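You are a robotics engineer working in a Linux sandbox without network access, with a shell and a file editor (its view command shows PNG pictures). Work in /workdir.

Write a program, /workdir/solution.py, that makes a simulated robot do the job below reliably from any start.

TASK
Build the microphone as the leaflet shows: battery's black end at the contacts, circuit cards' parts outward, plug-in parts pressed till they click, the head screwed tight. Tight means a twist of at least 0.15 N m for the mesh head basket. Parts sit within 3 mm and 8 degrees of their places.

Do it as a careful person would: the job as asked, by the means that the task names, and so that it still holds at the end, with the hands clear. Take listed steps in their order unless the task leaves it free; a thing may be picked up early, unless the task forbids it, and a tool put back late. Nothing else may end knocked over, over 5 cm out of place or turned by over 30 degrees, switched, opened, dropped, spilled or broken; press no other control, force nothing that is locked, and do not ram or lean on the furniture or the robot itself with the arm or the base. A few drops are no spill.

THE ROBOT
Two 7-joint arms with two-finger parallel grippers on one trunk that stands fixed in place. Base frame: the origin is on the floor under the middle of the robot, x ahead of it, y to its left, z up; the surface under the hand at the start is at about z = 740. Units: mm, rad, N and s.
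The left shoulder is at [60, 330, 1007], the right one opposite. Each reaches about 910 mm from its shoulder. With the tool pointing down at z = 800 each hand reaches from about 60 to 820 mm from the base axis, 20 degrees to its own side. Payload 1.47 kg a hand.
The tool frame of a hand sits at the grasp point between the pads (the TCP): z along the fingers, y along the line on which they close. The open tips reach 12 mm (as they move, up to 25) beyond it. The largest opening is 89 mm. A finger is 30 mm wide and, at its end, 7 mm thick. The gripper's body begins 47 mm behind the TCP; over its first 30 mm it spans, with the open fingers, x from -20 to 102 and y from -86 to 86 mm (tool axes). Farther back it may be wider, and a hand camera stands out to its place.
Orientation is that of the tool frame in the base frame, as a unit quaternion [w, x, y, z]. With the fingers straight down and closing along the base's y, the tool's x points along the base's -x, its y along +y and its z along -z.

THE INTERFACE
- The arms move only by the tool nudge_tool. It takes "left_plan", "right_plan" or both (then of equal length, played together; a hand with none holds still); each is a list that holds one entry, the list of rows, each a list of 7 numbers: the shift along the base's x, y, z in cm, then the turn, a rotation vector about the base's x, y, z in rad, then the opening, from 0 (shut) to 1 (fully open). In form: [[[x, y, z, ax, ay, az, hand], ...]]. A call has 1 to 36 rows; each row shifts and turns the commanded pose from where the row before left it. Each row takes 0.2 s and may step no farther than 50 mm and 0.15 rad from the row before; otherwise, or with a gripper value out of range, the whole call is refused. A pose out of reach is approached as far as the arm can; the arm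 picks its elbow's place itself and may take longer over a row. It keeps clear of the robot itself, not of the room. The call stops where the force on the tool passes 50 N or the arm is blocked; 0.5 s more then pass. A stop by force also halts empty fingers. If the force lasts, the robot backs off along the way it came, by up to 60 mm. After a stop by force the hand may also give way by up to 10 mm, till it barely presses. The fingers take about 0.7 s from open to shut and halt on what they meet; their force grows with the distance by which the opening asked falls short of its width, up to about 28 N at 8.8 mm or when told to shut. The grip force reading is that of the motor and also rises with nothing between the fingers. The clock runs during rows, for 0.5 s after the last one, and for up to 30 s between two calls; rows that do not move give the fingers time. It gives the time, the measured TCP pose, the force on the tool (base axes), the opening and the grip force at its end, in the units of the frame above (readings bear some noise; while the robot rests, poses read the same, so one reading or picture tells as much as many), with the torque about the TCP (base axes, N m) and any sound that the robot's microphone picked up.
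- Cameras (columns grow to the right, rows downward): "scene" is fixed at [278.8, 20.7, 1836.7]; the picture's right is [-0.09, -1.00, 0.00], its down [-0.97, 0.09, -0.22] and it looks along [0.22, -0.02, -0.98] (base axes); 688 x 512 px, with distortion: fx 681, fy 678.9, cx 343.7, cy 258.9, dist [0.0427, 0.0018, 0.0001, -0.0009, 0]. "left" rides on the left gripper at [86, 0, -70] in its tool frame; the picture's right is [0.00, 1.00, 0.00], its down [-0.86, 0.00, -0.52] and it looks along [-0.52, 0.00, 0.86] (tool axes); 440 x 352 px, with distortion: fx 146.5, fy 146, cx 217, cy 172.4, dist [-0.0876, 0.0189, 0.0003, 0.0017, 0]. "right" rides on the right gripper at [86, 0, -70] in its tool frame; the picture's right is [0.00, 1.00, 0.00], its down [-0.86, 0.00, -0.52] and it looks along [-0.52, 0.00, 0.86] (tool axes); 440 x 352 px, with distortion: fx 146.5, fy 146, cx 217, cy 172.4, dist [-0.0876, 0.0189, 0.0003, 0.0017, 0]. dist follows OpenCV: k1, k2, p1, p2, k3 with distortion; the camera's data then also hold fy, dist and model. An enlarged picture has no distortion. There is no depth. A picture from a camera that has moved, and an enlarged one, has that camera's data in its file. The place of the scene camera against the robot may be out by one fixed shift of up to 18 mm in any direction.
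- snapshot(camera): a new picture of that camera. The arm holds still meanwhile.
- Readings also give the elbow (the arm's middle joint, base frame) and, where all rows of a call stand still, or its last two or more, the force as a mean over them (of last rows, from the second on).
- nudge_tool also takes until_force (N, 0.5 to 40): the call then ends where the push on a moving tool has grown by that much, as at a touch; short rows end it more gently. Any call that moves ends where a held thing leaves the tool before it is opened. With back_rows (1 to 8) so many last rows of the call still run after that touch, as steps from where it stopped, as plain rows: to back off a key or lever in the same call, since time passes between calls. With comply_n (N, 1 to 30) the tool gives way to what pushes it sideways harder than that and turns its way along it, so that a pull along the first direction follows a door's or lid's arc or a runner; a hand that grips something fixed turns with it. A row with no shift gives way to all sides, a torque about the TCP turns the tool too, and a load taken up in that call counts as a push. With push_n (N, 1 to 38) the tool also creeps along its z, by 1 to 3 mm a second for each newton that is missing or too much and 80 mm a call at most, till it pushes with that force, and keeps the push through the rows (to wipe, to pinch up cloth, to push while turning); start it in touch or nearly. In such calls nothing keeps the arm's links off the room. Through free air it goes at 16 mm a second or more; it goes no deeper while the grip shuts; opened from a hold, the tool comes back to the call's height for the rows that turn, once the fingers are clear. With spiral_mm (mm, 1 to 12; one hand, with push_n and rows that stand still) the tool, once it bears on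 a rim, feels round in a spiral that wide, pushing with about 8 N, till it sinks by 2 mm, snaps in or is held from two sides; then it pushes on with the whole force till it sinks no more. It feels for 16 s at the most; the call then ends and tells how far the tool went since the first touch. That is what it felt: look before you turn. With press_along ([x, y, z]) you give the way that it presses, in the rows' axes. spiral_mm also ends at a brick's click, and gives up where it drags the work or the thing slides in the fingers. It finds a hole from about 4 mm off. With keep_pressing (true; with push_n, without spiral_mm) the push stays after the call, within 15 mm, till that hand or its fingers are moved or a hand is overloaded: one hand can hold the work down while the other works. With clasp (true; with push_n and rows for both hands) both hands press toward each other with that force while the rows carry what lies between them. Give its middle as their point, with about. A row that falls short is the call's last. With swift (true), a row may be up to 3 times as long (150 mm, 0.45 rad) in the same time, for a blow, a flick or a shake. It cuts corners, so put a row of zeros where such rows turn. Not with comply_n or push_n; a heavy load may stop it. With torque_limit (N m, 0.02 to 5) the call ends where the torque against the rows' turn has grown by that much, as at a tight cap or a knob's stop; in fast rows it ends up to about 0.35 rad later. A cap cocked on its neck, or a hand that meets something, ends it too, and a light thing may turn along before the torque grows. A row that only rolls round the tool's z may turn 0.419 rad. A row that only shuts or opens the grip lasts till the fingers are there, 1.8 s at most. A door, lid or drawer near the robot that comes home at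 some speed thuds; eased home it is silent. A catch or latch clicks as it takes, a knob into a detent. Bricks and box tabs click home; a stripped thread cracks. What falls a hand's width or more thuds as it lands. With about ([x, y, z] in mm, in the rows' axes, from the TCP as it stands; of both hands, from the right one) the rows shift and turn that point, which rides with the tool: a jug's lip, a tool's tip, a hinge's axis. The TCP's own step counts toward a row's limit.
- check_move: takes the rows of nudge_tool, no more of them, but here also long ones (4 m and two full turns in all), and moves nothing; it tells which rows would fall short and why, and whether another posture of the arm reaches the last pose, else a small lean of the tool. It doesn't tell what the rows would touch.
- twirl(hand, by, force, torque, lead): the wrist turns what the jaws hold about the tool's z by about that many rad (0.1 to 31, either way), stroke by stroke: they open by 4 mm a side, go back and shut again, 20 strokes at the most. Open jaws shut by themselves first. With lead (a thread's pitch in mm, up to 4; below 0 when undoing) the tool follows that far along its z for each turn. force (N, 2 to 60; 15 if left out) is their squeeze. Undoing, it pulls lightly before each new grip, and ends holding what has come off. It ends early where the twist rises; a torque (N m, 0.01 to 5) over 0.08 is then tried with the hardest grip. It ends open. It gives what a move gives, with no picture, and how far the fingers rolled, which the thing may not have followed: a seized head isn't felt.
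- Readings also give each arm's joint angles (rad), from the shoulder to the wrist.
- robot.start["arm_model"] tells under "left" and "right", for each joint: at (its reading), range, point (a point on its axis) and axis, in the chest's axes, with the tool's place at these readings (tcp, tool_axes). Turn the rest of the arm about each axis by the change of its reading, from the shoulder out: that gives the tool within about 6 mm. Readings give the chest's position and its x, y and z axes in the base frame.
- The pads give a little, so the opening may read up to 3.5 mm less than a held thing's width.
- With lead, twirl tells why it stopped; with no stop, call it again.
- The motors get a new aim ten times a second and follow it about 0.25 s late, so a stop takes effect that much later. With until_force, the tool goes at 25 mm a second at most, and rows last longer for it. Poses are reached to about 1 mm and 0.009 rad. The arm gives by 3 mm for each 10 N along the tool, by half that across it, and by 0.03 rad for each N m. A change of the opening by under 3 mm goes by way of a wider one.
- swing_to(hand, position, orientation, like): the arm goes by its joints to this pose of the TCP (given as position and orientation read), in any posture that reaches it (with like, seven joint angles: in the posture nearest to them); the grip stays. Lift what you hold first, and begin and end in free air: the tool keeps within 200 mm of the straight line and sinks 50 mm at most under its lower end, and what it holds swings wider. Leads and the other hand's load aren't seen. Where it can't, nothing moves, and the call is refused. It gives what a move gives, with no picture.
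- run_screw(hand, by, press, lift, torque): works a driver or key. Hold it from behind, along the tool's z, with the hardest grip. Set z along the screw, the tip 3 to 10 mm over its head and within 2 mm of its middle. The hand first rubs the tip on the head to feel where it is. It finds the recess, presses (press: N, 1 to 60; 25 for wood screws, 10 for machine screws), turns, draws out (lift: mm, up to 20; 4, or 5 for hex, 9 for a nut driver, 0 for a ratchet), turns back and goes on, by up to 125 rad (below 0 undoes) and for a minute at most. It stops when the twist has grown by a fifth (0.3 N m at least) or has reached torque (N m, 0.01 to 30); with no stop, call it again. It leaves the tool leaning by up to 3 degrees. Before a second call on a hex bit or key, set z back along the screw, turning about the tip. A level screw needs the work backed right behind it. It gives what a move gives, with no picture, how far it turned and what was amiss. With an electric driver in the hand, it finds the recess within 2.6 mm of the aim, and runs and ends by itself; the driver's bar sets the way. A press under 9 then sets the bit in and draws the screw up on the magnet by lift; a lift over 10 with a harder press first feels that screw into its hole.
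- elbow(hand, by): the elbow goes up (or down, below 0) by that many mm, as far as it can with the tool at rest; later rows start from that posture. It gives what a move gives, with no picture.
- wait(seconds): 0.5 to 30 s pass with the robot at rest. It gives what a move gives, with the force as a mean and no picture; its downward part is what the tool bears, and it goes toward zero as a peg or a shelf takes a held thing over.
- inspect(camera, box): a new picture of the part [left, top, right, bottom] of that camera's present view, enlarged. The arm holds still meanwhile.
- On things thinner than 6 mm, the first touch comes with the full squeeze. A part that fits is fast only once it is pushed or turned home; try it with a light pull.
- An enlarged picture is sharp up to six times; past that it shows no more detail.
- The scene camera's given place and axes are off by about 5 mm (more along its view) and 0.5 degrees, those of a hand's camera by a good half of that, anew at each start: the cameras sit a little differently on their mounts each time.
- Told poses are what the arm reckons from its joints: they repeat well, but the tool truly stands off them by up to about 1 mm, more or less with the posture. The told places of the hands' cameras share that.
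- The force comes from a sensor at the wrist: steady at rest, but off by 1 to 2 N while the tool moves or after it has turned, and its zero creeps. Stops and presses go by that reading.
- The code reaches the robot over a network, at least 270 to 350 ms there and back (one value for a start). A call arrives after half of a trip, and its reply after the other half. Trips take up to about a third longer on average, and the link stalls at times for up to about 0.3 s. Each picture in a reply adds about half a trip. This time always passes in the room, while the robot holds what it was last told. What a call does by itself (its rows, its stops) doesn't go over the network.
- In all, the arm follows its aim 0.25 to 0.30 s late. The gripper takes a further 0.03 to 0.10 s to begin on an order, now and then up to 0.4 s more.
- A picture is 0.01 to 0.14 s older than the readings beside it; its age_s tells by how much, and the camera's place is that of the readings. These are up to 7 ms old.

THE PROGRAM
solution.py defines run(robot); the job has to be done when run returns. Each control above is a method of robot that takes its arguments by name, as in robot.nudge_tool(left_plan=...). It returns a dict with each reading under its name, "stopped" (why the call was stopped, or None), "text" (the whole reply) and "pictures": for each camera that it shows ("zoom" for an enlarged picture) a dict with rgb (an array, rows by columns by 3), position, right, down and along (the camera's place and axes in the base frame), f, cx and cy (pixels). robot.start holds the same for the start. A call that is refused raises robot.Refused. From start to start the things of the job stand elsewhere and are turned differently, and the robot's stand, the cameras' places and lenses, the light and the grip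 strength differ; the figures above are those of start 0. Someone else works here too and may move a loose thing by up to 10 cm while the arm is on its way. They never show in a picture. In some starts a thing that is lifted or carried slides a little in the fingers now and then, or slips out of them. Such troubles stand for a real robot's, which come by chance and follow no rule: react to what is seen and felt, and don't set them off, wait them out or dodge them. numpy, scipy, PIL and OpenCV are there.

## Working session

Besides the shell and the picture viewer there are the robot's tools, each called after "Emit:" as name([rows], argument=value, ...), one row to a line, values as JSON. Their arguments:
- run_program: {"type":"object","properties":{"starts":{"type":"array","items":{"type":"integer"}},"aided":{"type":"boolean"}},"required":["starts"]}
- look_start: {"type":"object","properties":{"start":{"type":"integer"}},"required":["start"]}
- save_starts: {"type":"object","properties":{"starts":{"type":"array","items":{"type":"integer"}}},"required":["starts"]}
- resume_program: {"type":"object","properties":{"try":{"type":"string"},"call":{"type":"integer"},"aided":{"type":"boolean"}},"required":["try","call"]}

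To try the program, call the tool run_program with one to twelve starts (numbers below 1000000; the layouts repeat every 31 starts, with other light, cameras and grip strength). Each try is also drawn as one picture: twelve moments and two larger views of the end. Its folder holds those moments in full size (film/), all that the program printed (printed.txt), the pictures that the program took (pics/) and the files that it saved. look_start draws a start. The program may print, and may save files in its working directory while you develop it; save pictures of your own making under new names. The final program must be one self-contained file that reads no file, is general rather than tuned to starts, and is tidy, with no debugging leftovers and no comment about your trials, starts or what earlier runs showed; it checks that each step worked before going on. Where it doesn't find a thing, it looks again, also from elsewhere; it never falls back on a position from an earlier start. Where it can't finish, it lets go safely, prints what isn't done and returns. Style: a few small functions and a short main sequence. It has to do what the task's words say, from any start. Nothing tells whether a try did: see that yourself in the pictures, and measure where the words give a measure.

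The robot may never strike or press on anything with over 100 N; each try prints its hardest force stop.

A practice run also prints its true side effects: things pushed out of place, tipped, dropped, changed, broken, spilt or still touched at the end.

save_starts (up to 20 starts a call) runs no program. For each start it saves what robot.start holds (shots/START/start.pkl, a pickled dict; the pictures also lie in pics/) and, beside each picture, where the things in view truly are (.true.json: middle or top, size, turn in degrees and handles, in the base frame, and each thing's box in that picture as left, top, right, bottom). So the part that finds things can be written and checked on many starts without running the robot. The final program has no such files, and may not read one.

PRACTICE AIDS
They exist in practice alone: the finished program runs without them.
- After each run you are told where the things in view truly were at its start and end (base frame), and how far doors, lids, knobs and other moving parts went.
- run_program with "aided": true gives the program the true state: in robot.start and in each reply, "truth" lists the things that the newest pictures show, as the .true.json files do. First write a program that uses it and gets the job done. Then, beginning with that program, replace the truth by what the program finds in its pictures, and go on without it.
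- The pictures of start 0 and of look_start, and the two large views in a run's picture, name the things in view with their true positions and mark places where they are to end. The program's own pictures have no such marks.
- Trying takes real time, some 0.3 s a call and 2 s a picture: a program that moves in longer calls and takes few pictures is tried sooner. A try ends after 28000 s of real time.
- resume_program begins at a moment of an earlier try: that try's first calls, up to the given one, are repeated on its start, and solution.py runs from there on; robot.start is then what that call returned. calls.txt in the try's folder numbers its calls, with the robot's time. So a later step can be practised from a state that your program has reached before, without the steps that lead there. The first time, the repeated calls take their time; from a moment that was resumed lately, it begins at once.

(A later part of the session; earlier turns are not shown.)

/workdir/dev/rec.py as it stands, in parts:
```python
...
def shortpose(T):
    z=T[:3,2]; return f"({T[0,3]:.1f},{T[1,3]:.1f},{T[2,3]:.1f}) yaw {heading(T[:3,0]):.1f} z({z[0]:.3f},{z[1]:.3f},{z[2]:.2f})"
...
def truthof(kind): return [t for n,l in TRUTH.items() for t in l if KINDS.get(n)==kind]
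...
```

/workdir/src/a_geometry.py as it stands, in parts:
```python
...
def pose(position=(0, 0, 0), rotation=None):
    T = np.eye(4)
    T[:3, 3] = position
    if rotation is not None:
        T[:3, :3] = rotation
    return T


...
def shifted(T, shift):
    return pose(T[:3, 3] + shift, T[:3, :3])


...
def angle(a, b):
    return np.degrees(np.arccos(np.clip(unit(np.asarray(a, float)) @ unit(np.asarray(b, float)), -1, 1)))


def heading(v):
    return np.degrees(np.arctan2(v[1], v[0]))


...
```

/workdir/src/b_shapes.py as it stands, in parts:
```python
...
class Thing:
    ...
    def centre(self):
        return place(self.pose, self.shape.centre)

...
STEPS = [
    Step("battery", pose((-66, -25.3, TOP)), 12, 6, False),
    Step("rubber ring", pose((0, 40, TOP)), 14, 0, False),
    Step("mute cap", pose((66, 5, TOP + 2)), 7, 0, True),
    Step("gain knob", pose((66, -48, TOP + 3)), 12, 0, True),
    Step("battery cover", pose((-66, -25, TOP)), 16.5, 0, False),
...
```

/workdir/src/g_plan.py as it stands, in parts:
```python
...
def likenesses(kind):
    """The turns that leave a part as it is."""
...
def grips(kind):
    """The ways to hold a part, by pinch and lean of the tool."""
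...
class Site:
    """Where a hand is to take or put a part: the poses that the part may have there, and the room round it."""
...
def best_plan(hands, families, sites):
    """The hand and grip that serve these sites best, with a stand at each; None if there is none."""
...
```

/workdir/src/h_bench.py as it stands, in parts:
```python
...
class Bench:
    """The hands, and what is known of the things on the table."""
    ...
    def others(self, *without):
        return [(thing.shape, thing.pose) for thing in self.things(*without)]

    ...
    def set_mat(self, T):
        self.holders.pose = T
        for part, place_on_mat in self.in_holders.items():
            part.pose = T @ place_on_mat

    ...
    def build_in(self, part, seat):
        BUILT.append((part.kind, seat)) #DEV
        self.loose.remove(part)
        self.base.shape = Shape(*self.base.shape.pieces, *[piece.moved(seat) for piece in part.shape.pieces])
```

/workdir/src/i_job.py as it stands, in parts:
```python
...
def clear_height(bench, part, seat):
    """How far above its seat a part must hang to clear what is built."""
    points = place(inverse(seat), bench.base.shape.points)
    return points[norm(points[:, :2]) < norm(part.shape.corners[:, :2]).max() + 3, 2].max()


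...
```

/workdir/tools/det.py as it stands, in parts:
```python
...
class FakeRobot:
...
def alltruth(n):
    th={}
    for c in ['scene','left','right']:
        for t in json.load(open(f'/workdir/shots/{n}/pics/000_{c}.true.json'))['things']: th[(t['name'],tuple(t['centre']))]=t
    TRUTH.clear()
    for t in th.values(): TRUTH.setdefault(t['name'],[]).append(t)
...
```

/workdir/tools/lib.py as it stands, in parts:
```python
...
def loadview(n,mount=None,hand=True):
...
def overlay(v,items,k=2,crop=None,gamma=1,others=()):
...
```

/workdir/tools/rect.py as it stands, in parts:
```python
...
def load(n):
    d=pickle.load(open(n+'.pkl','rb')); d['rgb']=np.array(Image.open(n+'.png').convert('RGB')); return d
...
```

```bash
cd /workdir && cat src/i_job.py dev/rec.py dev/exp2.py dev/exp4.py tools/st.py tools/mkworld.py tools/det.py
```

```text
# ---------------------------------------------------------------- taking and putting

PRESS = 20  # N with which parts are pressed home
TWIST = 0.25  # N m with which the basket is screwed tight


def stand_off(space, goal, opening):
    """The nearest pose behind goal in which the open hand is clear of everything."""
    options = [backed(goal, distance) for distance in range(20, 130, 8)]
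    return options[np.argmax(space.beside(carried(options, hand_balls(opening))) > 8)]


def check_hold(hand, width):
    """Sees where the part sits in the fingers now."""
    part, closing = hand.load, hand.pose[:3, 1]
    foot = part.corners[part.shape.corners[:, 2] < 20]
    views = [hand.view(points).unblocked(1) for points in (part.corners, foot)[:1 + (part.shape.radius > 35)]]
    level = unit(np.cross(closing, Z + 0.01 * X))
    axes, pivot = np.c_[level, closing, np.cross(level, closing)], place(hand.pose, (tip(width) - 6) * Z) - part.centre
    steady = fit(part.shape, part.pose, views, trust((0.4, 0.3, 0.5), (0.6, 1.5, 0.6), axes, pivot), reach=2.0)
    slid = fit(part.shape, part.pose, views, trust((1, 0.3, 4), (0.6, 10, 0.6), axes, pivot), reach=8.0)
    shares = [support(part.shape, T, views)[0] for T in (steady, slid)]
    log('hold', np.round(shares, 2), hand.opening, *[difference(hand.grasp, inverse(hand.pose) @ T, part.shape.centre) * [1, 1, 1, 57, 57, 57] for T in (steady, slid)]) #DEV
    dumpview(views[0], 'hold_%d' % CALLS[0], kind=part.kind, T=steady, T1=slid, T0=part.pose) #DEV
    if max(shares) < 0.25 or not -4.5 < hand.opening - width < 3:
        raise Setback("the %s is not held well" % part.kind)
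    part.pose = slid if shares[1] > shares[0] + 0.08 else steady
    hand.grasp = inverse(hand.pose) @ part.pose


def take(bench, part, plan):
    """Looks at the part and picks it up; False if it lies otherwise than the plan had it."""
    hand, opening = bench.use(plan.hand), plan.take.opening
    part.pose = seen = plan.take.pose @ inverse(plan.grip)
    hand.asked = opening
    stand = stand_off(bench.space(), plan.take.pose, opening)
    bench.examine(hand, part, *hand.two_views(bench.space(), stand, plan.take.joints, part.corners))
    change, goal = difference(seen, part.pose, part.shape.centre), part.pose @ inverse(seen) @ plan.take.pose
    if norm(change[:3]) > 4 or norm(change[3:]) > 0.1 or bench.space(part).gap(carried([goal], hand_balls(opening))) < -0.5:
        return False
    stand = stand_off(bench.space(), goal, opening)
    hand.arrive(stand, tip(plan.width) * Z, goal[:3, 2])
    hand.line(shifted(hand.aim, goal[:3, 3] - stand[:3, 3]), 6, until_force=6)
    log('at part', difference(goal, hand.pose)[:3], hand.force) #DEV
    if norm(hand.pose[:3, 3] - goal[:3, 3]) > 2.5:
        raise Setback("the fingers did not get round the %s" % part.kind)
    planned = inverse(goal) @ part.pose
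    play = difference(planned, inverse(hand.pose) @ part.pose, place(inverse(planned), tip(plan.width) * Z))
    hand.grip(0)
    if not -4.5 < hand.opening - plan.width < 3:
        raise Setback("the fingers did not close on the %s" % part.kind)
    hand.load, hand.grasp = part, nudged(planned, play * [1, 0, 1, 0, 1, 0], place(inverse(planned), tip(plan.width) * Z))
    bench.in_holders.pop(part, None)
    if not hand.line(shifted(hand.aim, 22 * Z), 6, until_force=8) and hand.reply["stopped"]:
        raise Setback("the %s did not come free" % part.kind)
    check_hold(hand, plan.width)
    return True


def let_go(hand, opening):
    """Opens the fingers and draws them back."""
    part, hand.load = hand.load, None
    hand.grip(opening)
    depth = tip(opening) - place(inverse(hand.pose), part.corners)[:, 2].min() if part else 20
    hand.line(backed(hand.aim, np.clip(depth, 0, 50) + 20), 12)


def height_above(bench, part, seat):
    return (inverse(bench.base.pose @ seat) @ part.pose)[2, 3]


def clear_height(bench, part, seat):
    """How far above its seat a part must hang to clear what is built."""
    points = place(inverse(seat), bench.base.shape.points)
    return points[norm(points[:, :2]) < norm(part.shape.corners[:, :2]).max() + 3, 2].max()


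def feel_home(bench, hand, step, seat):
    """Lowers the held part from just above its first touch and presses it; tells whether it went home."""
    part = hand.load
    left = lambda: height_above(bench, part, seat) - step.drop
    hand.line(shifted(hand.aim, -(left() + 1) * Z), 4, until_force=4)
    log('touch: left %.1f of %.1f' % (left(), step.entry - step.drop), hand.force) #DEV
    heard = hand.reply.get("heard")
    if left() > max(2.5, step.entry - step.drop - 3.5):
        dumpview(hand.view(part.corners), 'touch_%d' % CALLS[0], kind=part.kind, T=part.pose) #DEV
        hand.push(PRESS if not step.drop else 10, spiral_mm=3)
    elif not step.drop or left() > 2.5:
        hand.push(PRESS if not step.drop else 10)
    log('pushed: left %.1f' % left(), hand.force, difference(bench.base.pose @ seat, part.pose) * [1, 1, 1, 57, 57, 57]) #DEV
    return left() < 2.5


def insert(bench, step, plan):
    """Carries the held part to its place and sets it in; gives its seat."""
    hand, part, base = plan.hand, plan.hand.load, bench.base
    seat = shifted(inverse(base.pose) @ plan.put.pose @ inverse(plan.grip), -step.drop * Z)
    seat = step.seat @ nearest_likeness(part.kind, np.eye(4), inverse(step.seat) @ seat)
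    above = lambda height: base.pose @ shifted(seat, height * Z) @ inverse(hand.grasp)
    clear = clear_height(bench, part, step.seat)
    site = place(step.seat, lathe((min(part.shape.size[0], 50) + 10, step.entry)))
    for attempt in range(3):
        wide, close = hand.two_views(bench.space(), above(clear + 14), plan.put.joints,
                                     place(base.pose, SHAPES["base"].corners), place(base.pose, site))
        check_hold(hand, plan.width)
        bench.refit_base(wide, close)
        hand.line(above(clear + 11))
        hand.arrive(above(clear + 3), place(hand.grasp @ inverse(seat), step.seat[:3, 3]), -Z)
        if feel_home(bench, hand, step, seat):
            let_go(hand, plan.put.opening)
            return seat
        hand.line(shifted(hand.pose, (clear + 14 - height_above(bench, part, seat)) * Z), 6, until_force=10)
    raise Setback("the %s does not go in" % part.kind)


def check_seat(bench, hand, part, seat):
    """Sees whether a part sits in its place."""
    base = bench.base
    views = [hand.view(part.corners)]
    wide = [hand.view(place(base.pose, SHAPES["base"].corners))]
    base.pose = fit(base.shape, base.pose, wide + views, trust((2, 2, 0.3), (0.1, 0.1, 1)), bench.others(base), 2.0)
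    T = fit(part.shape, base.pose @ seat, views, trust((0.4, 0.4, 4), 2), bench.others(part), 4.0)
    share, off = support(part.shape, T, views, bench.others(part))[0], difference(base.pose @ seat, T, part.shape.centre)
    log('SEAT', part.kind, '%.2f' % share, off * [1, 1, 1, 57, 57, 57], truthrel(part.kind, seat)) #DEV
    dumpview(views[0], 'seat_%d' % CALLS[0], kind=part.kind, T=T) #DEV


def screw_tight(bench):
    """Screws the basket down from above."""
    space = bench.space()
    tools = np.array([bench.base.pose @ pose((0, 40, 142 + 50)) @ turn(Z, yaw) @ DOWN for yaw in range(0, 360, 15)])
    options = [(hand, *reach_costs(hand, space, tools, 50)) for hand in bench.hands]
    hand, costs, joints = min(options, key=lambda option: option[1].min())
    k = np.argmin(costs + 0.2 * joints[:, 6] ** 2)
    bench.use(hand).asked = 70
    hand.travel(space, backed(tools[k], 50), joints[k])
    hand.arrive(tools[k], np.zeros(3), -Z)
    for _ in range(3):
        reply = hand.call("twirl", by=25.0, force=15, torque=TWIST, lead=2.0)
        log('twirl', reply['text'], shortpose(hand.pose), truthrel('basket', STEPS[-2].seat)) #DEV
        hand.view(hand.pose[None, :3, 3], 60); log(truthrel('basket', STEPS[-2].seat), TRUTH.get('microphone desk base')) #DEV
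        if "twist" in reply["text"]:
            break
    let_go(hand, 70)


def build(bench, step):
    part = next(part for part in bench.loose if part.kind == step.kind)
    for attempt in range(4):
        if part.pose is None:
            bench.survey()
            continue
        space, likes = bench.space(part), likenesses(part.kind)
        seat = shifted(bench.base.pose @ step.seat, step.drop * Z)
        plan = best_plan(bench.hands, grips(part.kind), [
            Site(space, part.pose @ likes, 45, (20, 12, 6)),
            Site(space, seat @ likes[:24], clear_height(bench, part, step.seat) - step.drop + 15, (8,))])
        if plan is None:
            raise Setback("no hand can bring the %s to its place" % part.kind)
        log('=====', part.kind, plan.hand.name, '%.1f' % plan.cost, plan.width, place(plan.grip, [0, 0, tip(plan.width)]), 'lean %.0f' % angle(plan.grip[:3, 2], -Z), plan.take.opening) #DEV
        if take(bench, part, plan):
            seat = insert(bench, step, plan)
            check_seat(bench, plan.hand, part, seat)
            bench.build_in(part, seat)
            if step.kind == "basket":
                screw_tight(bench)
            return
    raise Setback("the %s could not be taken" % part.kind)


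def prepare(robot):
    bench = Bench(robot)
    for hand, view in sorted(bench.first_look(), key=lambda pair: -norm(pair[0].arm.shoulder - bench.base.centre)):
        bench.calibrate(hand, view)
    bench.survey()
    return bench
# ---- development only
import pickle, time, os, traceback
from PIL import Image
np.set_printoptions(precision=2,suppress=True,linewidth=200)
np.set_printoptions(legacy='1.25')
TILES=[]; LOG=open('log.txt','w'); T0=time.time(); CALLS=[0]; TRUTH={}; SIMT=[0]
def log(*a): print(f'[{CALLS[0]} {SIMT[0]:.0f}s {time.time()-T0:.0f}r]',*a,file=LOG,flush=True)
def shortpose(T):
    z=T[:3,2]; return f"({T[0,3]:.1f},{T[1,3]:.1f},{T[2,3]:.1f}) yaw {heading(T[:3,0]):.1f} z({z[0]:.3f},{z[1]:.3f},{z[2]:.2f})"
class Rec:
    def __init__(s,r): s.r=r; s.start=r.start; s.Refused=r.Refused; s.take(r.start)
    def take(s,r):
        SIMT[0]=r.get('t',SIMT[0])
        seen={}
        for t in r.get('truth') or []: seen.setdefault(t['name'],[]).append(t)
        TRUTH.update(seen)
    def __getattr__(s,n):
        f=getattr(s.r,n)
        def g(**k):
            r=f(**k); CALLS[0]+=1; s.take(r)
            extra={a:b for a,b in r.items() if not a.startswith(('left_','right_','chest','left j','right j')) and a not in('text','t','pictures','truth','taken') and b and n not in('inspect',) and not a.startswith('stopped in')}; extra={a:(b[:90] if a=='stopped' else b) for a,b in extra.items()}
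            if extra: log('   ',n,{a:b for a,b in k.items() if 'plan' not in a and a not in('like','position','orientation')},extra)
            return r
        return g
def dumpview(v,name,**more):
    cv2.imwrite(name+'.jpg',v.rgb[...,::-1],[1,96,cv2.IMWRITE_JPEG_SAMPLING_FACTOR,cv2.IMWRITE_JPEG_SAMPLING_FACTOR_444])
    pickle.dump(dict(camera=v.camera,f=v.f,centre=v.centre,tool=v.tool,opening=v.opening,truth=dict(TRUTH),**more),open(name+'.pkl','wb'))
KINDS={'microphone desk base':'base','rubber damping ring':'rubber ring','preamp circuit card':'card','microphone body tube':'tube','brass trim ring':'brass ring','nine volt battery':'battery','microphone frame':'frame','capsule deck':'deck','capsule saddle':'saddle','microphone capsule':'capsule','mesh head basket':'basket','battery cover':'battery cover','gain knob':'gain knob','mute button cap':'mute cap','pop filter':'pop filter'}
def truepose(t):
    s=SHAPES[KINDS[t['name']]]; c=s.centre.copy()
    T=pose(t['centre'])@turn(Z,t['yaw'])
    if t['tilt']>45: T=T@turn(X,90)
    return T@pose(-c)
def trueworld(truth):
    th=[Thing(KINDS[t['name']],truepose(t)) for t in truth if t['name'] in KINDS]
    p=[t for t in th if t.kind=='pop filter'][0]; b=[t for t in th if t.kind=='brass ring'][0]; c=[t for t in th if t.kind=='card']
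    far=max(c,key=lambda t:t.pose[1,3]); yaw=heading(p.pose[:3,3]-far.pose[:3,3])-heading(np.array([655,-35,0]))
    M=turn(Z,yaw); M[:3,3]=b.pose[:3,3]-place(M,[185,5,0]); M[2,3]=749
    th+=[Thing('holders',M),Thing('leaflet',M@pose((50,200,-9)))]
    return th,M
BUILT=[]
def truthof(kind): return [t for n,l in TRUTH.items() for t in l if KINDS.get(n)==kind]
def offtruth(p):
    ts=truthof(p.kind)
    if p.pose is None: return ' NONE'
    if not ts: return ''
    t=min(ts,key=lambda t:norm(p.centre-t['centre'])); e=norm(p.centre-t['centre']); dt=angle(p.pose[:3,2],Z)
    if p.kind in REVERSIBLE: dt=min(dt,180-dt)
    return f" (BAD e{e:.0f} t{dt-t['tilt']:.0f})" if e>4 or abs(dt-t['tilt'])>7 else ''
def truthrel(kind,seat):
    b=truthof('base')
    if not b or not truthof(kind): return ''
    B=truepose(b[0]); S=B@seat; c=place(S,SHAPES[kind].centre); t=min(truthof(kind),key=lambda t:norm(c-t['centre']))
    return f"TRUE off {t['centre']-c} yaw {(t['yaw']-heading(S[:3,0])+45)%90-45:.0f} tilt {t['tilt']} foot {t['foot_top_z'][0]-B[2,3]:.0f}"
def save_state(bench,k):
    """all of the bench as plain data"""
    th=lambda t:(t.kind,t.pose,t.quality)
    d=dict(step=k,base=bench.base.pose,holders=bench.holders.pose,leaflet=bench.leaflet.pose,loose=[th(t) for t in bench.loose],built=BUILT,surveys=bench.surveys,
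           parked=[h.name for h in bench.parked],hands=[dict(mount=h.mount,white=h.white,aim=h.aim,asked=h.asked) for h in bench.hands],start=START[0],calls=CALLS[0],held={bench.loose.index(p):T for p,T in bench.in_holders.items()})
    pickle.dump(d,open(f'state_{k}.pkl','wb')); log('STATE',k,'at call',CALLS[0])
START=[None]
def load_state(robot,path):
    d=pickle.load(open(path,'rb')); now=robot.start; START[0]=robot.start=d['start']; CALLS[0]=d['calls']
    b=Bench(robot); b.base.pose,b.holders.pose,b.leaflet.pose,b.surveys=d['base'],d['holders'],d['leaflet'],d['surveys']
    b.loose=[Thing(k,T) for k,T,q in d['loose']]; b.parked=set()
    b.in_holders={b.loose[k]:T for k,T in d['held'].items()}
    for kind,seat in d['built']: t=Thing(kind); b.loose.append(t); b.build_in(t,seat)
    now=robot.wait(seconds=0.5)
    for h,e in zip(b.hands,d['hands']): h.__dict__.update(e); h.note(now)
    return b,d['step']
def run(robot):
    robot=Rec(robot)
    try:
        if RESUME: bench,first=load_state(robot,RESUME)
        else: START[0]={k:v for k,v in robot.start.items() if k!='truth'}; bench,first=prepare(robot),0
        for k,step in list(enumerate(STEPS))[first:UPTO]:
            save_state(bench,k)
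            for tries in range(3):
                try: build(bench,step); break
                except Setback as e:
                    log('SETBACK',e)
                    if tries==2 or any(h.load for h in bench.hands): raise
        for h in bench.hands: bench.park(h)
    except Exception as e: log(traceback.format_exc()[-1500:]); print('FAILED',repr(e)[:200])
RESUME="/workdir/runs/017_start0/state_13.pkl"; UPTO=15
def run(robot):
    robot=Rec(robot)
    st=pickle.load(open('/workdir/runs/020_start0/state_13.pkl','rb')); now=robot.start; robot.start=st['start']
    h=Hand(robot,'right'); h.note(robot.wait(seconds=0.5)); h.aim=h.pose; h.asked=66
    def tq(tag):
        r=h.reply; log(tag,shortpose(h.pose),r['right_wrist_torque'],h.force,h.opening,r['right_finger_force'],r['stopped'])
    def tr():
        h.view(h.pose[None,:3,3],60); log('     ',[(t['centre'],t['yaw']) for k in('basket','base') for t in truthof(k)])
    def stroke(step,n,**o): h.glide([h.aim@turn(Z,np.degrees(step*k)) for k in range(1,n+1)],**o)
    tq('open'); tr(); h.grip(0); tq('shut')
    stroke(-0.1,10); tq('undo'); tr()
    stroke(0.03,36,torque_limit=0.25); tq('slow .25'); tr()
    h.grip(66); tq('open'); h.grip(0); tq('shut'); stroke(-0.1,10); tq('undo'); tr()
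    stroke(0.14,14,torque_limit=0.2); tq('fast .2'); tr()
    h.grip(66); tq('open'); h.grip(0); tq('shut')
    for k in range(4): stroke(0.03,6); tq('force')
    tr(); h.grip(66); tq('open'); h.line(backed(h.aim,70))
__name__='x'
exec(open('/workdir/tools/det.py').read())
class Still:
    Refused=RuntimeError
    def __init__(s,path): s.start=pickle.load(open(path,'rb'))['start']
    def wait(s,**k): return s.start
def offline(path):
    b,k=load_state(Still(path),path)
    return b,k
__name__='x'
exec(open('/workdir/tools/det.py').read())
for a in sys.argv[1:]:
    b,hv=detect('runs/'+a,f'view/d{a}.png'); n=int(a.split('start')[1])%31
    pickle.dump(dict(base=b.base.pose,mat=b.mat,leaflet=b.leaflet.pose,loose=[p.pose for p in b.loose]),open(f'worlds/{n}.pkl','wb'))
exec(open('/workdir/tools/surv.py').read())
os.chdir('/tmp'); exec(open('/workdir/dev/rec.py').read()); os.chdir('/workdir')
def log(*a): print(*a,flush=True)
def dumpview(*a,**k): pass
class FakeRobot:
    def __init__(s,n): s.start=pickle.load(open(f'/workdir/shots/{n}/start.pkl','rb'))
def alltruth(n):
    th={}
    for c in ['scene','left','right']:
        for t in json.load(open(f'/workdir/shots/{n}/pics/000_{c}.true.json'))['things']: th[(t['name'],tuple(t['centre']))]=t
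    TRUTH.clear()
    for t in th.values(): TRUTH.setdefault(t['name'],[]).append(t)
def detect(run,show=None,which=1):
    t0=time.time(); n=int(run.split('start')[1])%31; b=Bench(FakeRobot(n%20)); alltruth(n) if n<20 else TRUTH.clear()
    name=lambda h:(sorted(glob.glob(f'{run}/over_{h}_*.pkl'),key=lambda f:int(f.split('_')[-1][:-4])) or [f'{run}/{h}.pkl']*2)[which][:-4]
    hv=[(h,loadview(name(h.name))) for h in b.hands]
    for h,v in hv: h.white=mat_tint(v)
    S=[Sight(v,h.white,np.array([600,0,749])) for h,v in hv]
    b.set_mat(find_mat(S)); b.leaflet.pose=find_leaflet(S,b.mat)
    L=log; globals()['log']=lambda *a:L(n,*a,'%.0fs'%(time.time()-t0)) if a[0]=='survey' else 0
    b.find_base(hv); b.read_overviews(hv); globals()['log']=L
    if show:
        items=b.others()+[(SHAPES['mat'],b.mat)]
        ims=[overlay(v,items,1,gamma=.7) for h,v in hv]; cv2.imwrite(show,cv2.resize(np.hstack(ims)[...,::-1],None,fx=.7,fy=.7,interpolation=cv2.INTER_AREA))
    return b,hv
if __name__=='__main__':
    for a in sys.argv[1:]: detect('runs/'+a,f'view/d{a}.png')
```

View /workdir/start0/pics/000_scene.png

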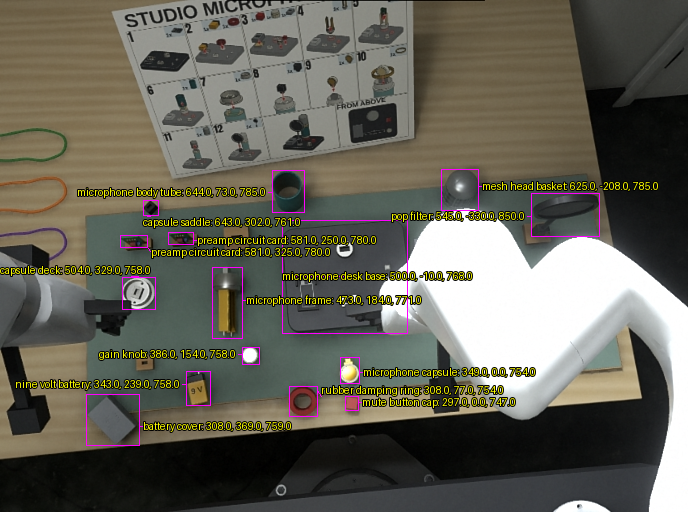

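```bash
cd /workdir && cat tools/surv.py tools/lib.py | head -120; ls runs; ls view | tail -30
```

```text
exec(open('/workdir/tools/lib.py').read())
import json
KINDS={'microphone desk base':'base','rubber damping ring':'rubber ring','preamp circuit card':'card','microphone body tube':'tube','brass trim ring':'brass ring','nine volt battery':'battery','microphone frame':'frame','capsule deck':'deck','capsule saddle':'saddle','microphone capsule':'capsule','mesh head basket':'basket','battery cover':'battery cover','gain knob':'gain knob','mute button cap':'mute cap','pop filter':'pop filter'}
RUNS=[f'runs/012_start{s}' for s in [64, 65, 67, 68, 69, 71, 72, 73, 74, 75, 76, 79]]
def truth(run):
    s=int(run.split('start')[1])%31
    return json.load(open(f'/workdir/shots/{s}/pics/000_scene.true.json'))['things']
def truepose(t):
    s=SHAPES[KINDS[t['name']]]
    T=pose(t['centre'])@turn(Z,t['yaw'])
    if t['tilt']>45: T=T@turn(X,90)
    return T@pose(-s.centre)
class Q(dict):
    __getattr__=dict.__getitem__
def truemat(tt):
    g=lambda n:[np.array(t['centre']) for t in tt if KINDS[t['name']]==n]
    far=max(g('card'),key=lambda c:c[1]); yaw=heading(g('pop filter')[0]-far)-heading(np.array([655,-36,0]))
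    M=turn(Z,yaw); M[:3,3]=g('brass ring')[0]-place(M,[185,5,0]); M[2,3]=749
    return M
import sys,glob,pickle,os,time
sys.path.insert(0,'/workdir/tools')
exec(''.join(open(f).read() for f in sorted(glob.glob('/workdir/src/*.py'))))
from rect import tile
np.set_printoptions(precision=2,suppress=True,linewidth=200)
def loadview(n,mount=None,hand=True):
    d=pickle.load(open(n+'.pkl','rb'))
    if 'camera' in d:
        rgb=cv2.imread(n+'.jpg')[...,::-1].copy()
        cam=d['camera'] if mount is None else d['tool']@mount
        v=View(rgb,cam,d['f'],d['centre'],d['tool'] if d.get('tool') is not None else np.eye(4),d.get('opening',88))
        if not hand: v.blockers=[]
    else:
        rgb=cv2.imread(n+'.png')[...,::-1].copy()
        v=View(rgb,camera_pose(d),d['f'],(d['cx'],d['cy']),np.eye(4),88); v.blockers=[]
    v.d=d; v.name=n
    return v
def overlay(v,items,k=2,crop=None,gamma=1,others=()):
    im=cv2.resize((255*(v.rgb/255.)**gamma).astype('u1'),None,fx=k,fy=k,interpolation=cv2.INTER_CUBIC)
    for n,(s,T) in enumerate(items):
        p,uv,nn,l=v.outline(s,T,[o for o in items if o[1] is not T]+list(others))
        for u in (uv+.5)*k-.5: cv2.circle(im,(int(u[0]*16),int(u[1]*16)),10,[(255,0,255),(0,255,255),(255,255,0),(0,255,0)][n%4],-1,cv2.LINE_AA,4)
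    if crop is not None:
        c=(v.project(crop[0])*k).astype(int); h=int(crop[1]*v.scale(crop[0])*k)
        im=im[max(0,c[1]-h):c[1]+h,max(0,c[0]-h):c[0]+h]
    return im
def sp(T):
    z=T[:3,2]; return f"({T[0,3]:.2f},{T[1,3]:.2f},{T[2,3]:.2f}) yaw {heading(T[:3,0]):.2f} z({z[0]:.3f},{z[1]:.3f},{z[2]:.2f})"
def fitdims(make,P,free,groups,reach=(2,1,.6,.6),spread=None,sigma=1.0,mounts=True,poseprior=None,verbose=True,viewshift=0):
    """groups: list of dict(T=pose, views=[...], others=[]); each view has .key naming its camera"""
    P=dict(P); keys=sorted({v.key for g in groups for v in g['views'] if v.key}) if mounts else []
    allv=[v for g in groups for v in g['views']]
    nP=len(free); n=nP+6*len(groups)+6*len(keys)+(3*len(allv) if viewshift else 0); P0=dict(P); M={k:np.eye(4) for k in keys}
    for g in groups: g.setdefault('T0',g['T'])
    for v in allv: v.sh=np.zeros(3)
    for w in reach:
        s=make(P); trees=[]
        for f in free:
            e=make({**P,f:P[f]+.02}).edges; trees.append((cKDTree(np.c_[e[:,:3],np.abs(e[:,3:6])*5]),e))
        ms=[]; W=np.zeros((n,n)); pull=np.zeros(n)
        for i,f in enumerate(free): W[i,i]=1/sigma**2; pull[i]=P0[f]-P[f]
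        for gi,g in enumerate(groups):
            T=g['T']; a=nP+6*gi; W[a:a+6,a:a+6]=g.get('W',trust(10,3)); pull[a:a+6]=difference(T,g['T0'],s.centre)
            for v in g['views']:
                off,cl,ln,sl=match_edges(v,s,T,g.get('others',()),w*1.5)
                if not len(off): continue
                rows=s.outline(place(inverse(T),v.eye)); rows=rows[v.shows(place(T,rows[:,:3]),g.get('others',()))]
                J=np.zeros((len(off),n)); J[:,a:a+6]=sl[:,:6]
                if v.key in keys: b=nP+6*len(groups)+6*keys.index(v.key); J[:,b:b+6]=sl[:,7:]
                if viewshift: b=nP+6*len(groups)+6*len(keys)+3*allv.index(v); J[:,b:b+3]=sl[:,7:10]
                for i,(tr,e) in enumerate(trees):
                    k=tr.query(np.c_[rows[:,:3],np.abs(rows[:,3:6])*5])[1]; d=e[k,:3]-rows[:,:3]
                    d-=rows[:,3:6]*np.sum(d*rows[:,3:6],1)[:,None]; d[norm(d)>.1]=0
                    J[:,i]=np.sum((d/.02)@T[:3,:3].T*sl[:,:3],1)
                ms.append((off,cl,ln,J))
        for ki,k in enumerate(keys):
            b=nP+6*len(groups)+6*ki; W[b:b+6,b:b+6]=trust(4,.5); pull[b:b+6]=difference(M[k],np.eye(4))
        if viewshift:
            for vi,v in enumerate(allv):
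                b=nP+6*len(groups)+6*len(keys)+3*vi; W[b:b+3,b:b+3]=np.eye(3)/viewshift**2; pull[b:b+3]=-v.sh
        st=solve_step(ms,np.geomspace(w/2,max(w/4,.15),6),W,pull)
        for i,f in enumerate(free): P[f]+=st[i]
        for gi,g in enumerate(groups): g['T']=nudged(g['T'],st[nP+6*gi:nP+6*gi+6],s.centre)
        for ki,k in enumerate(keys):
            b=nP+6*len(groups)+6*ki; ch=nudged(np.eye(4),st[b:b+6]); M[k]=M[k]@ch
            for v in allv:
                if v.key==k: v.camera=v.camera@ch
        if viewshift:
            for vi,v in enumerate(allv):
                b=nP+6*len(groups)+6*len(keys)+3*vi; v.sh+=st[b:b+3]; v.camera=v.camera@pose(st[b:b+3])
    if verbose:
        print(' '.join(f'{f}={P[f]:.2f}' for f in free))
        for k in keys: d=difference(np.eye(4),M[k]); print(k,d[:3],np.degrees(d[3:]))
    return P,M
002_start1
003_start1
004_start0
004_start4
005_start4
006_start4
007_start4
008_start4
009_start35
009_start4
010_start33
010_start34
010_start36
010_start37
010_start38
010_start40
010_start41
010_start42
010_start43
010_start44
010_start45
010_start46
011_start46
012_start64
012_start65
012_start67
012_start68
012_start69
012_start71
012_start72
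012_start73
012_start74
012_start75
012_start76
012_start79
013_start0
013_start4
014_start0
014_start4
015_start0
016_start0
017_start0
018_start0
019_start0
020_start0
021_start0
022_start0
023_start0
d0.png
d011_start46.png
d012_start64.png
d012_start65.png
d012_start67.png
d012_start68.png
d012_start69.png
d012_start71.png
d012_start72.png
d012_start73.png
d012_start74.png
d012_start75.png
d012_start76.png
d012_start79.png
d014_start0.png
d014_start4.png
d46.png
d64.png
d65.png
d67.png
d68.png
d69.png
d71.png
d72.png
d73.png
d74.png
d75.png
d76.png
d79.png
tints.pkl
```

```bash
cd /workdir && cat > tools/planall.py <<'EOF'
__name__='x'
exec(open('/workdir/tools/det.py').read())
def world(n):
    d=pickle.load(open(f'/workdir/worlds/{n}.pkl','rb')); b=Bench(FakeRobot(n))
    b.base.pose=d['base']; b.set_mat(d['mat']); b.leaflet.pose=d['leaflet']
    for p,T in zip(b.loose,d['loose']): p.pose=T
    return b
for n in map(int,sys.argv[1:]):
    b=world(n); out=[]; t0=time.time()
    for step in STEPS:
        part=next(p for p in b.loose if p.kind==step.kind)
        if part.pose is None: out.append(step.kind+' NONE'); b.build_in(part,step.seat); continue
        space, likes = b.space(part), likenesses(part.kind)
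        seat = shifted(b.base.pose @ step.seat, step.drop * Z)
        S=[Site(space, part.pose @ likes, 45, (20, 12, 6)),Site(space, seat @ likes[:24], clear_height(b, part, step.seat) - step.drop + 15, (8,))]
        plan = best_plan(b.hands, grips(part.kind), S)
        tilt=angle(part.pose[:3,2],Z)
        if plan: out.append(f'{step.kind[:7]}:{plan.hand.name[0]}{plan.cost:.0f}'+(f'/t{tilt:.0f}' if tilt>8 else ''))
        else:
            a=[[h.name[0] for h in b.hands if best_plan([h],grips(part.kind),[s])] for s in S]
            out.append(f'**{step.kind} t{tilt:.0f} {part.centre.round()} take{a[0]} put{a[1]}**')
        b.build_in(part,step.seat)
    print(n,b.base.pose[:2,3].round(),round(heading(b.base.pose[:3,0])),' '.join(out),'%.0fs'%(time.time()-t0),flush=True)
EOF
export OMP_NUM_THREADS=1 OPENBLAS_NUM_THREADS=1
(python3 tools/planall.py 0 2 3 4 5 6 7 9 > /tmp/p1.txt 2>&1 & python3 tools/planall.py 10 11 12 13 14 15 17 > /tmp/p2.txt 2>&1; wait); cat /tmp/p1.txt /tmp/p2.txt
```

```text
0 [500.  -9.] -90 battery:l1 rubber :r1/t19 mute ca:r1 gain kn:l1 battery:l1/t12 frame:r2/t93 card:l1 card:l1 tube:l0 deck:l1/t10 saddle:l1 capsule:r3/t90 brass r:r2 basket:r0 pop fil:r1 51s
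2 [627. -24.] 73 battery:l1 rubber :l1 mute ca:r1 gain kn:r1 battery:l1 **frame t93 [843. 221. 762.] take[] put['l', 'r']** card:l1 card:l1 tube:l0 deck:l1 saddle:l1 capsule:r3/t90 brass r:r2 basket:r3/t90 pop fil:r1 33s
3 [664. -13.] -70 battery:l2/t9 rubber :l2/t18 mute ca:r1 gain kn:r1 battery:l1/t8 frame:l1 card:l1 card:l1 tube:l0 deck:l1 saddle:l1 capsule:l6/t90 brass r:r3 basket:r0 pop fil:r1 36s
4 [549. -60.] -90 battery:l1/t8 rubber :l1 mute ca:r1 **gain knob t179 [ 331. -155.  749.] take[] put['l', 'r']** battery:l1 frame:l1 card:l1 card:l1 tube:l1 deck:l1 saddle:l1 capsule:l3/t90 brass r:r2 basket:r0 pop fil:r1 44s
5 [ 732. -161.] 176 **battery t4 [490. 195. 756.] take['l', 'r'] put[]** rubber :r1/t16 mute ca:r1 gain kn:r1 battery:r2 **frame t75 [860. -35. 776.] take[] put['l', 'r']** **card t2 [734. 150. 780.] take['l', 'r'] put['l', 'r']** card:l3 tube:r0 deck:l3 saddle:r1 capsule:r6/t90 brass r:r3 basket:r0 pop fil:r1 26s
6 [455. -75.] 25 battery:r1 rubber :r2 mute ca:l1 gain kn:r1 battery:l1/t15 frame:l5/t99 card:l1 card:l1 tube:l1 **deck t178 [495. 276. 751.] take[] put['l', 'r']** saddle:l1 **capsule t93 [471. 364. 750.] take[] put['l', 'r']** brass r:r2 basket:r0 pop fil:r1 41s
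7 [ 711. -130.] 115 battery:r1 rubber :r1 mute ca:r1 gain kn:r1 battery:l6/t9 frame:r1 **card t2 [736.  96. 780.] take['l', 'r'] put['l', 'r']** card:l1 tube:r1/t12 deck:l2 saddle:r1 **capsule t105 [806. 157. 751.] take[] put['l', 'r']** brass r:r2 basket:r0 **pop filter t0 [ 705. -484.  850.] take['r'] put['l']** 29s
9 [707. -50.] -179 **battery t3 [476. 170. 759.] take['l', 'r'] put[]** rubber :r1 mute ca:r1 gain kn:l1 battery:r1 frame:l1 card:l2 card:l1 tube:l1 deck:r2 **saddle t90 [440. 206. 746.] take['l', 'r'] put['l', 'r']** capsule:l4/t90 brass r:r3 basket:r1 pop fil:r1 29s
10 [596.  -2.] -88 battery:l2 rubber :l1 **mute cap t90 [ 774. -258.  749.] take[] put['l', 'r']** gain kn:r1 battery:l0 frame:l1 card:l1 card:l1 tube:l0 deck:l1 saddle:l1 capsule:l0 brass r:r2 basket:r1 pop fil:r1 44s
11 [ 645. -162.] -90 battery:l2 rubber :r1/t15 mute ca:r1/t9 gain kn:r1 battery:l1 frame:l2/t94 card:r2 **card t2 [727. 174. 779.] take['l', 'r'] put['l', 'r']** tube:r2/t90 deck:r1/t9 saddle:r2 **capsule t89 [785.  72. 753.] take[] put['l', 'r']** brass r:r2 basket:r0 pop fil:r1 23s
12 [597. -10.] -90 battery:l1 rubber :l2/t18 mute ca:r1 gain kn:r1 battery:l0 frame:l1 card:l1 card:l1 tube:l2/t90 deck:l1 saddle:l1 **capsule t84 [523. 389. 751.] take[] put['l', 'r']** brass r:r2 basket:r0 pop fil:r1 44s
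13 [ 734. -146.] -177 **battery t0 [553.  17. 757.] take['l', 'r'] put[]** rubber :r1 mute ca:r1 gain kn:r1 **battery cover t0 [567. 341. 745.] take['l', 'r'] put['r']** frame:r1 card:r2 card:l3 tube:l2/t90 deck:l2 saddle:r2 **capsule t87 [ 462. -165.  752.] take[] put['l', 'r']** brass r:r3 basket:r1 pop fil:r1 25s
14 [594.  79.] -95 battery:l1/t12 rubber :l1 mute ca:r1 gain kn:l2 battery:l1/t12 frame:l1 card:l1 card:l1 tube:l0/t12 deck:l1 saddle:l1 capsule:l4/t95 brass r:l3 basket:r3/t90 pop fil:r1 39s
15 [638. -16.] 92 battery:r1/t10 rubber :r1 mute ca:r1/t9 gain kn:r2 battery:r1 frame:l1 card:l1 card:l1 tube:l0 deck:r1 **saddle t90 [737. 282. 749.] take['l'] put['l', 'r']** **capsule t4 [ 856. -265.  761.] take[] put['l', 'r']** brass r:r2 basket:r0 pop fil:r1 45s
17 [ 489. -130.] -5 battery:r1 rubber :l1 **mute cap t90 [ 773. -398.  749.] take[] put['l', 'r']** gain kn:r2 battery:r1 frame:l1 card:l1 card:l1 tube:r0 deck:l1 saddle:l1 capsule:l6/t86 brass r:r2 basket:r0 pop fil:r1 35s
```

```bash
cd /workdir && cat > tools/crops.py <<'EOF'
__name__='x'
exec(open('/workdir/tools/det.py').read())
RUN={0:'014_start0',4:'014_start4',15:'011_start46',**{s%31:f'012_start{s}' for s in [64,65,67,68,69,71,72,73,74,75,76,79]}}
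def world(n):
    d=pickle.load(open(f'/workdir/worlds/{n}.pkl','rb')); b=Bench(FakeRobot(n))
    b.base.pose=d['base']; b.set_mat(d['mat']); b.leaflet.pose=d['leaflet']
    for p,T in zip(b.loose,d['loose']): p.pose=T
    return b
def views(n):
    run='runs/'+RUN[n]
    name=lambda h:(sorted(glob.glob(f'{run}/over_{h}_*.pkl'),key=lambda f:int(f.split('_')[-1][:-4])) or [f'{run}/{h}.pkl']*2)[1][:-4]
    return [loadview(name(h)) for h in('left','right')]
if len(sys.argv)>1 and ':' in sys.argv[1]:
    ims=[]
    for a in sys.argv[1:]:
        n,kind=a.split(':'); n=int(n); b=world(n); p=next(p for p in b.loose if p.kind==kind)
        v=views(n)[int(p.centre[1]<0)]
        im=overlay(v,b.others(),2,(p.centre,70),.7); im=cv2.resize(im,(400,400)); cv2.putText(im,a,(5,20),0,.6,(255,255,255),2); ims.append(im)
        alltruth(n); print(a,shortpose(p.pose),p.centre,[(t['centre'],t['tilt'],t['yaw']) for t in truthof(kind)])
    while len(ims)%4: ims.append(ims[0]*0)
    cv2.imwrite('view/crops.png',np.vstack([np.hstack(ims[i:i+4]) for i in range(0,len(ims),4)])[...,::-1])
EOF
python3 tools/crops.py 2:frame 5:frame 6:capsule 7:capsule 11:capsule 12:capsule 13:capsule 15:capsule "10:mute cap" "17:mute cap" 9:saddle 15:saddle
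```

```text
2:frame (786.7,218.3,765.6) yaw -81.8 z(0.997,0.055,-0.06) [842.52 221.31 762.31] [([843.0, 216.0, 762.0], 93, -82.0)]
5:frame (805.8,-34.6,761.4) yaw 94.3 z(0.967,-0.016,0.25) [859.93 -35.5  775.62] [([859.0, -35.0, 770.0], 75, 91.0)]
6:capsule (489.0,373.4,750.9) yaw -60.7 z(-0.877,-0.478,-0.05) [471.49 363.8  749.84] [([472.0, 362.0, 754.0], 90, -59.0)]
7:capsule (793.1,142.8,756.2) yaw 132.2 z(0.666,0.697,-0.27) [806.36 156.76 750.85] [([800.0, 155.0, 752.0], 108, 131.0)]
11:capsule (773.8,55.3,752.8) yaw 144.7 z(0.578,0.816,0.01) [785.4   71.55 753.03] [([786.0, 74.0, 754.0], 90, 145.0)]
12:capsule (539.6,377.8,749.0) yaw -123.6 z(-0.838,0.536,0.10) [522.89 388.53 750.95] [([525.0, 385.0, 754.0], 90, -123.0)]
13:capsule (461.1,-184.6,751.1) yaw 175.1 z(0.046,0.997,0.06) [ 461.96 -164.68  752.24] [([461.0, -165.0, 752.0], 88, 175.0)]
15:capsule (856.1,-266.7,741.0) yaw -177.8 z(-0.011,0.074,1.00) [ 855.91 -265.28  760.87] [([582.0, 347.0, 754.0], 90, -60.0)]
10:mute cap (781.2,-257.0,748.7) yaw -82.4 z(-0.991,-0.132,-0.00) [ 773.88 -257.93  748.72] [([768.0, -252.0, 749.0], 90, -82.0)]
17:mute cap (780.8,-397.5,748.6) yaw -87.1 z(-0.999,-0.051,-0.01) [ 773.48 -397.83  748.57] [([770.0, -395.0, 749.0], 90, 32.0)]
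9:saddle (451.0,200.4,746.4) yaw -117.6 z(-0.886,0.463,-0.00) [440.01 206.14 746.38] [([439.0, 203.0, 746.0], 90, -119.0)]
15:saddle (724.7,280.8,749.0) yaw -111.8 z(0.992,0.124,0.00) [737.08 282.35 749.01] [([728.0, 281.0, 749.0], 90, 174.0)]
```

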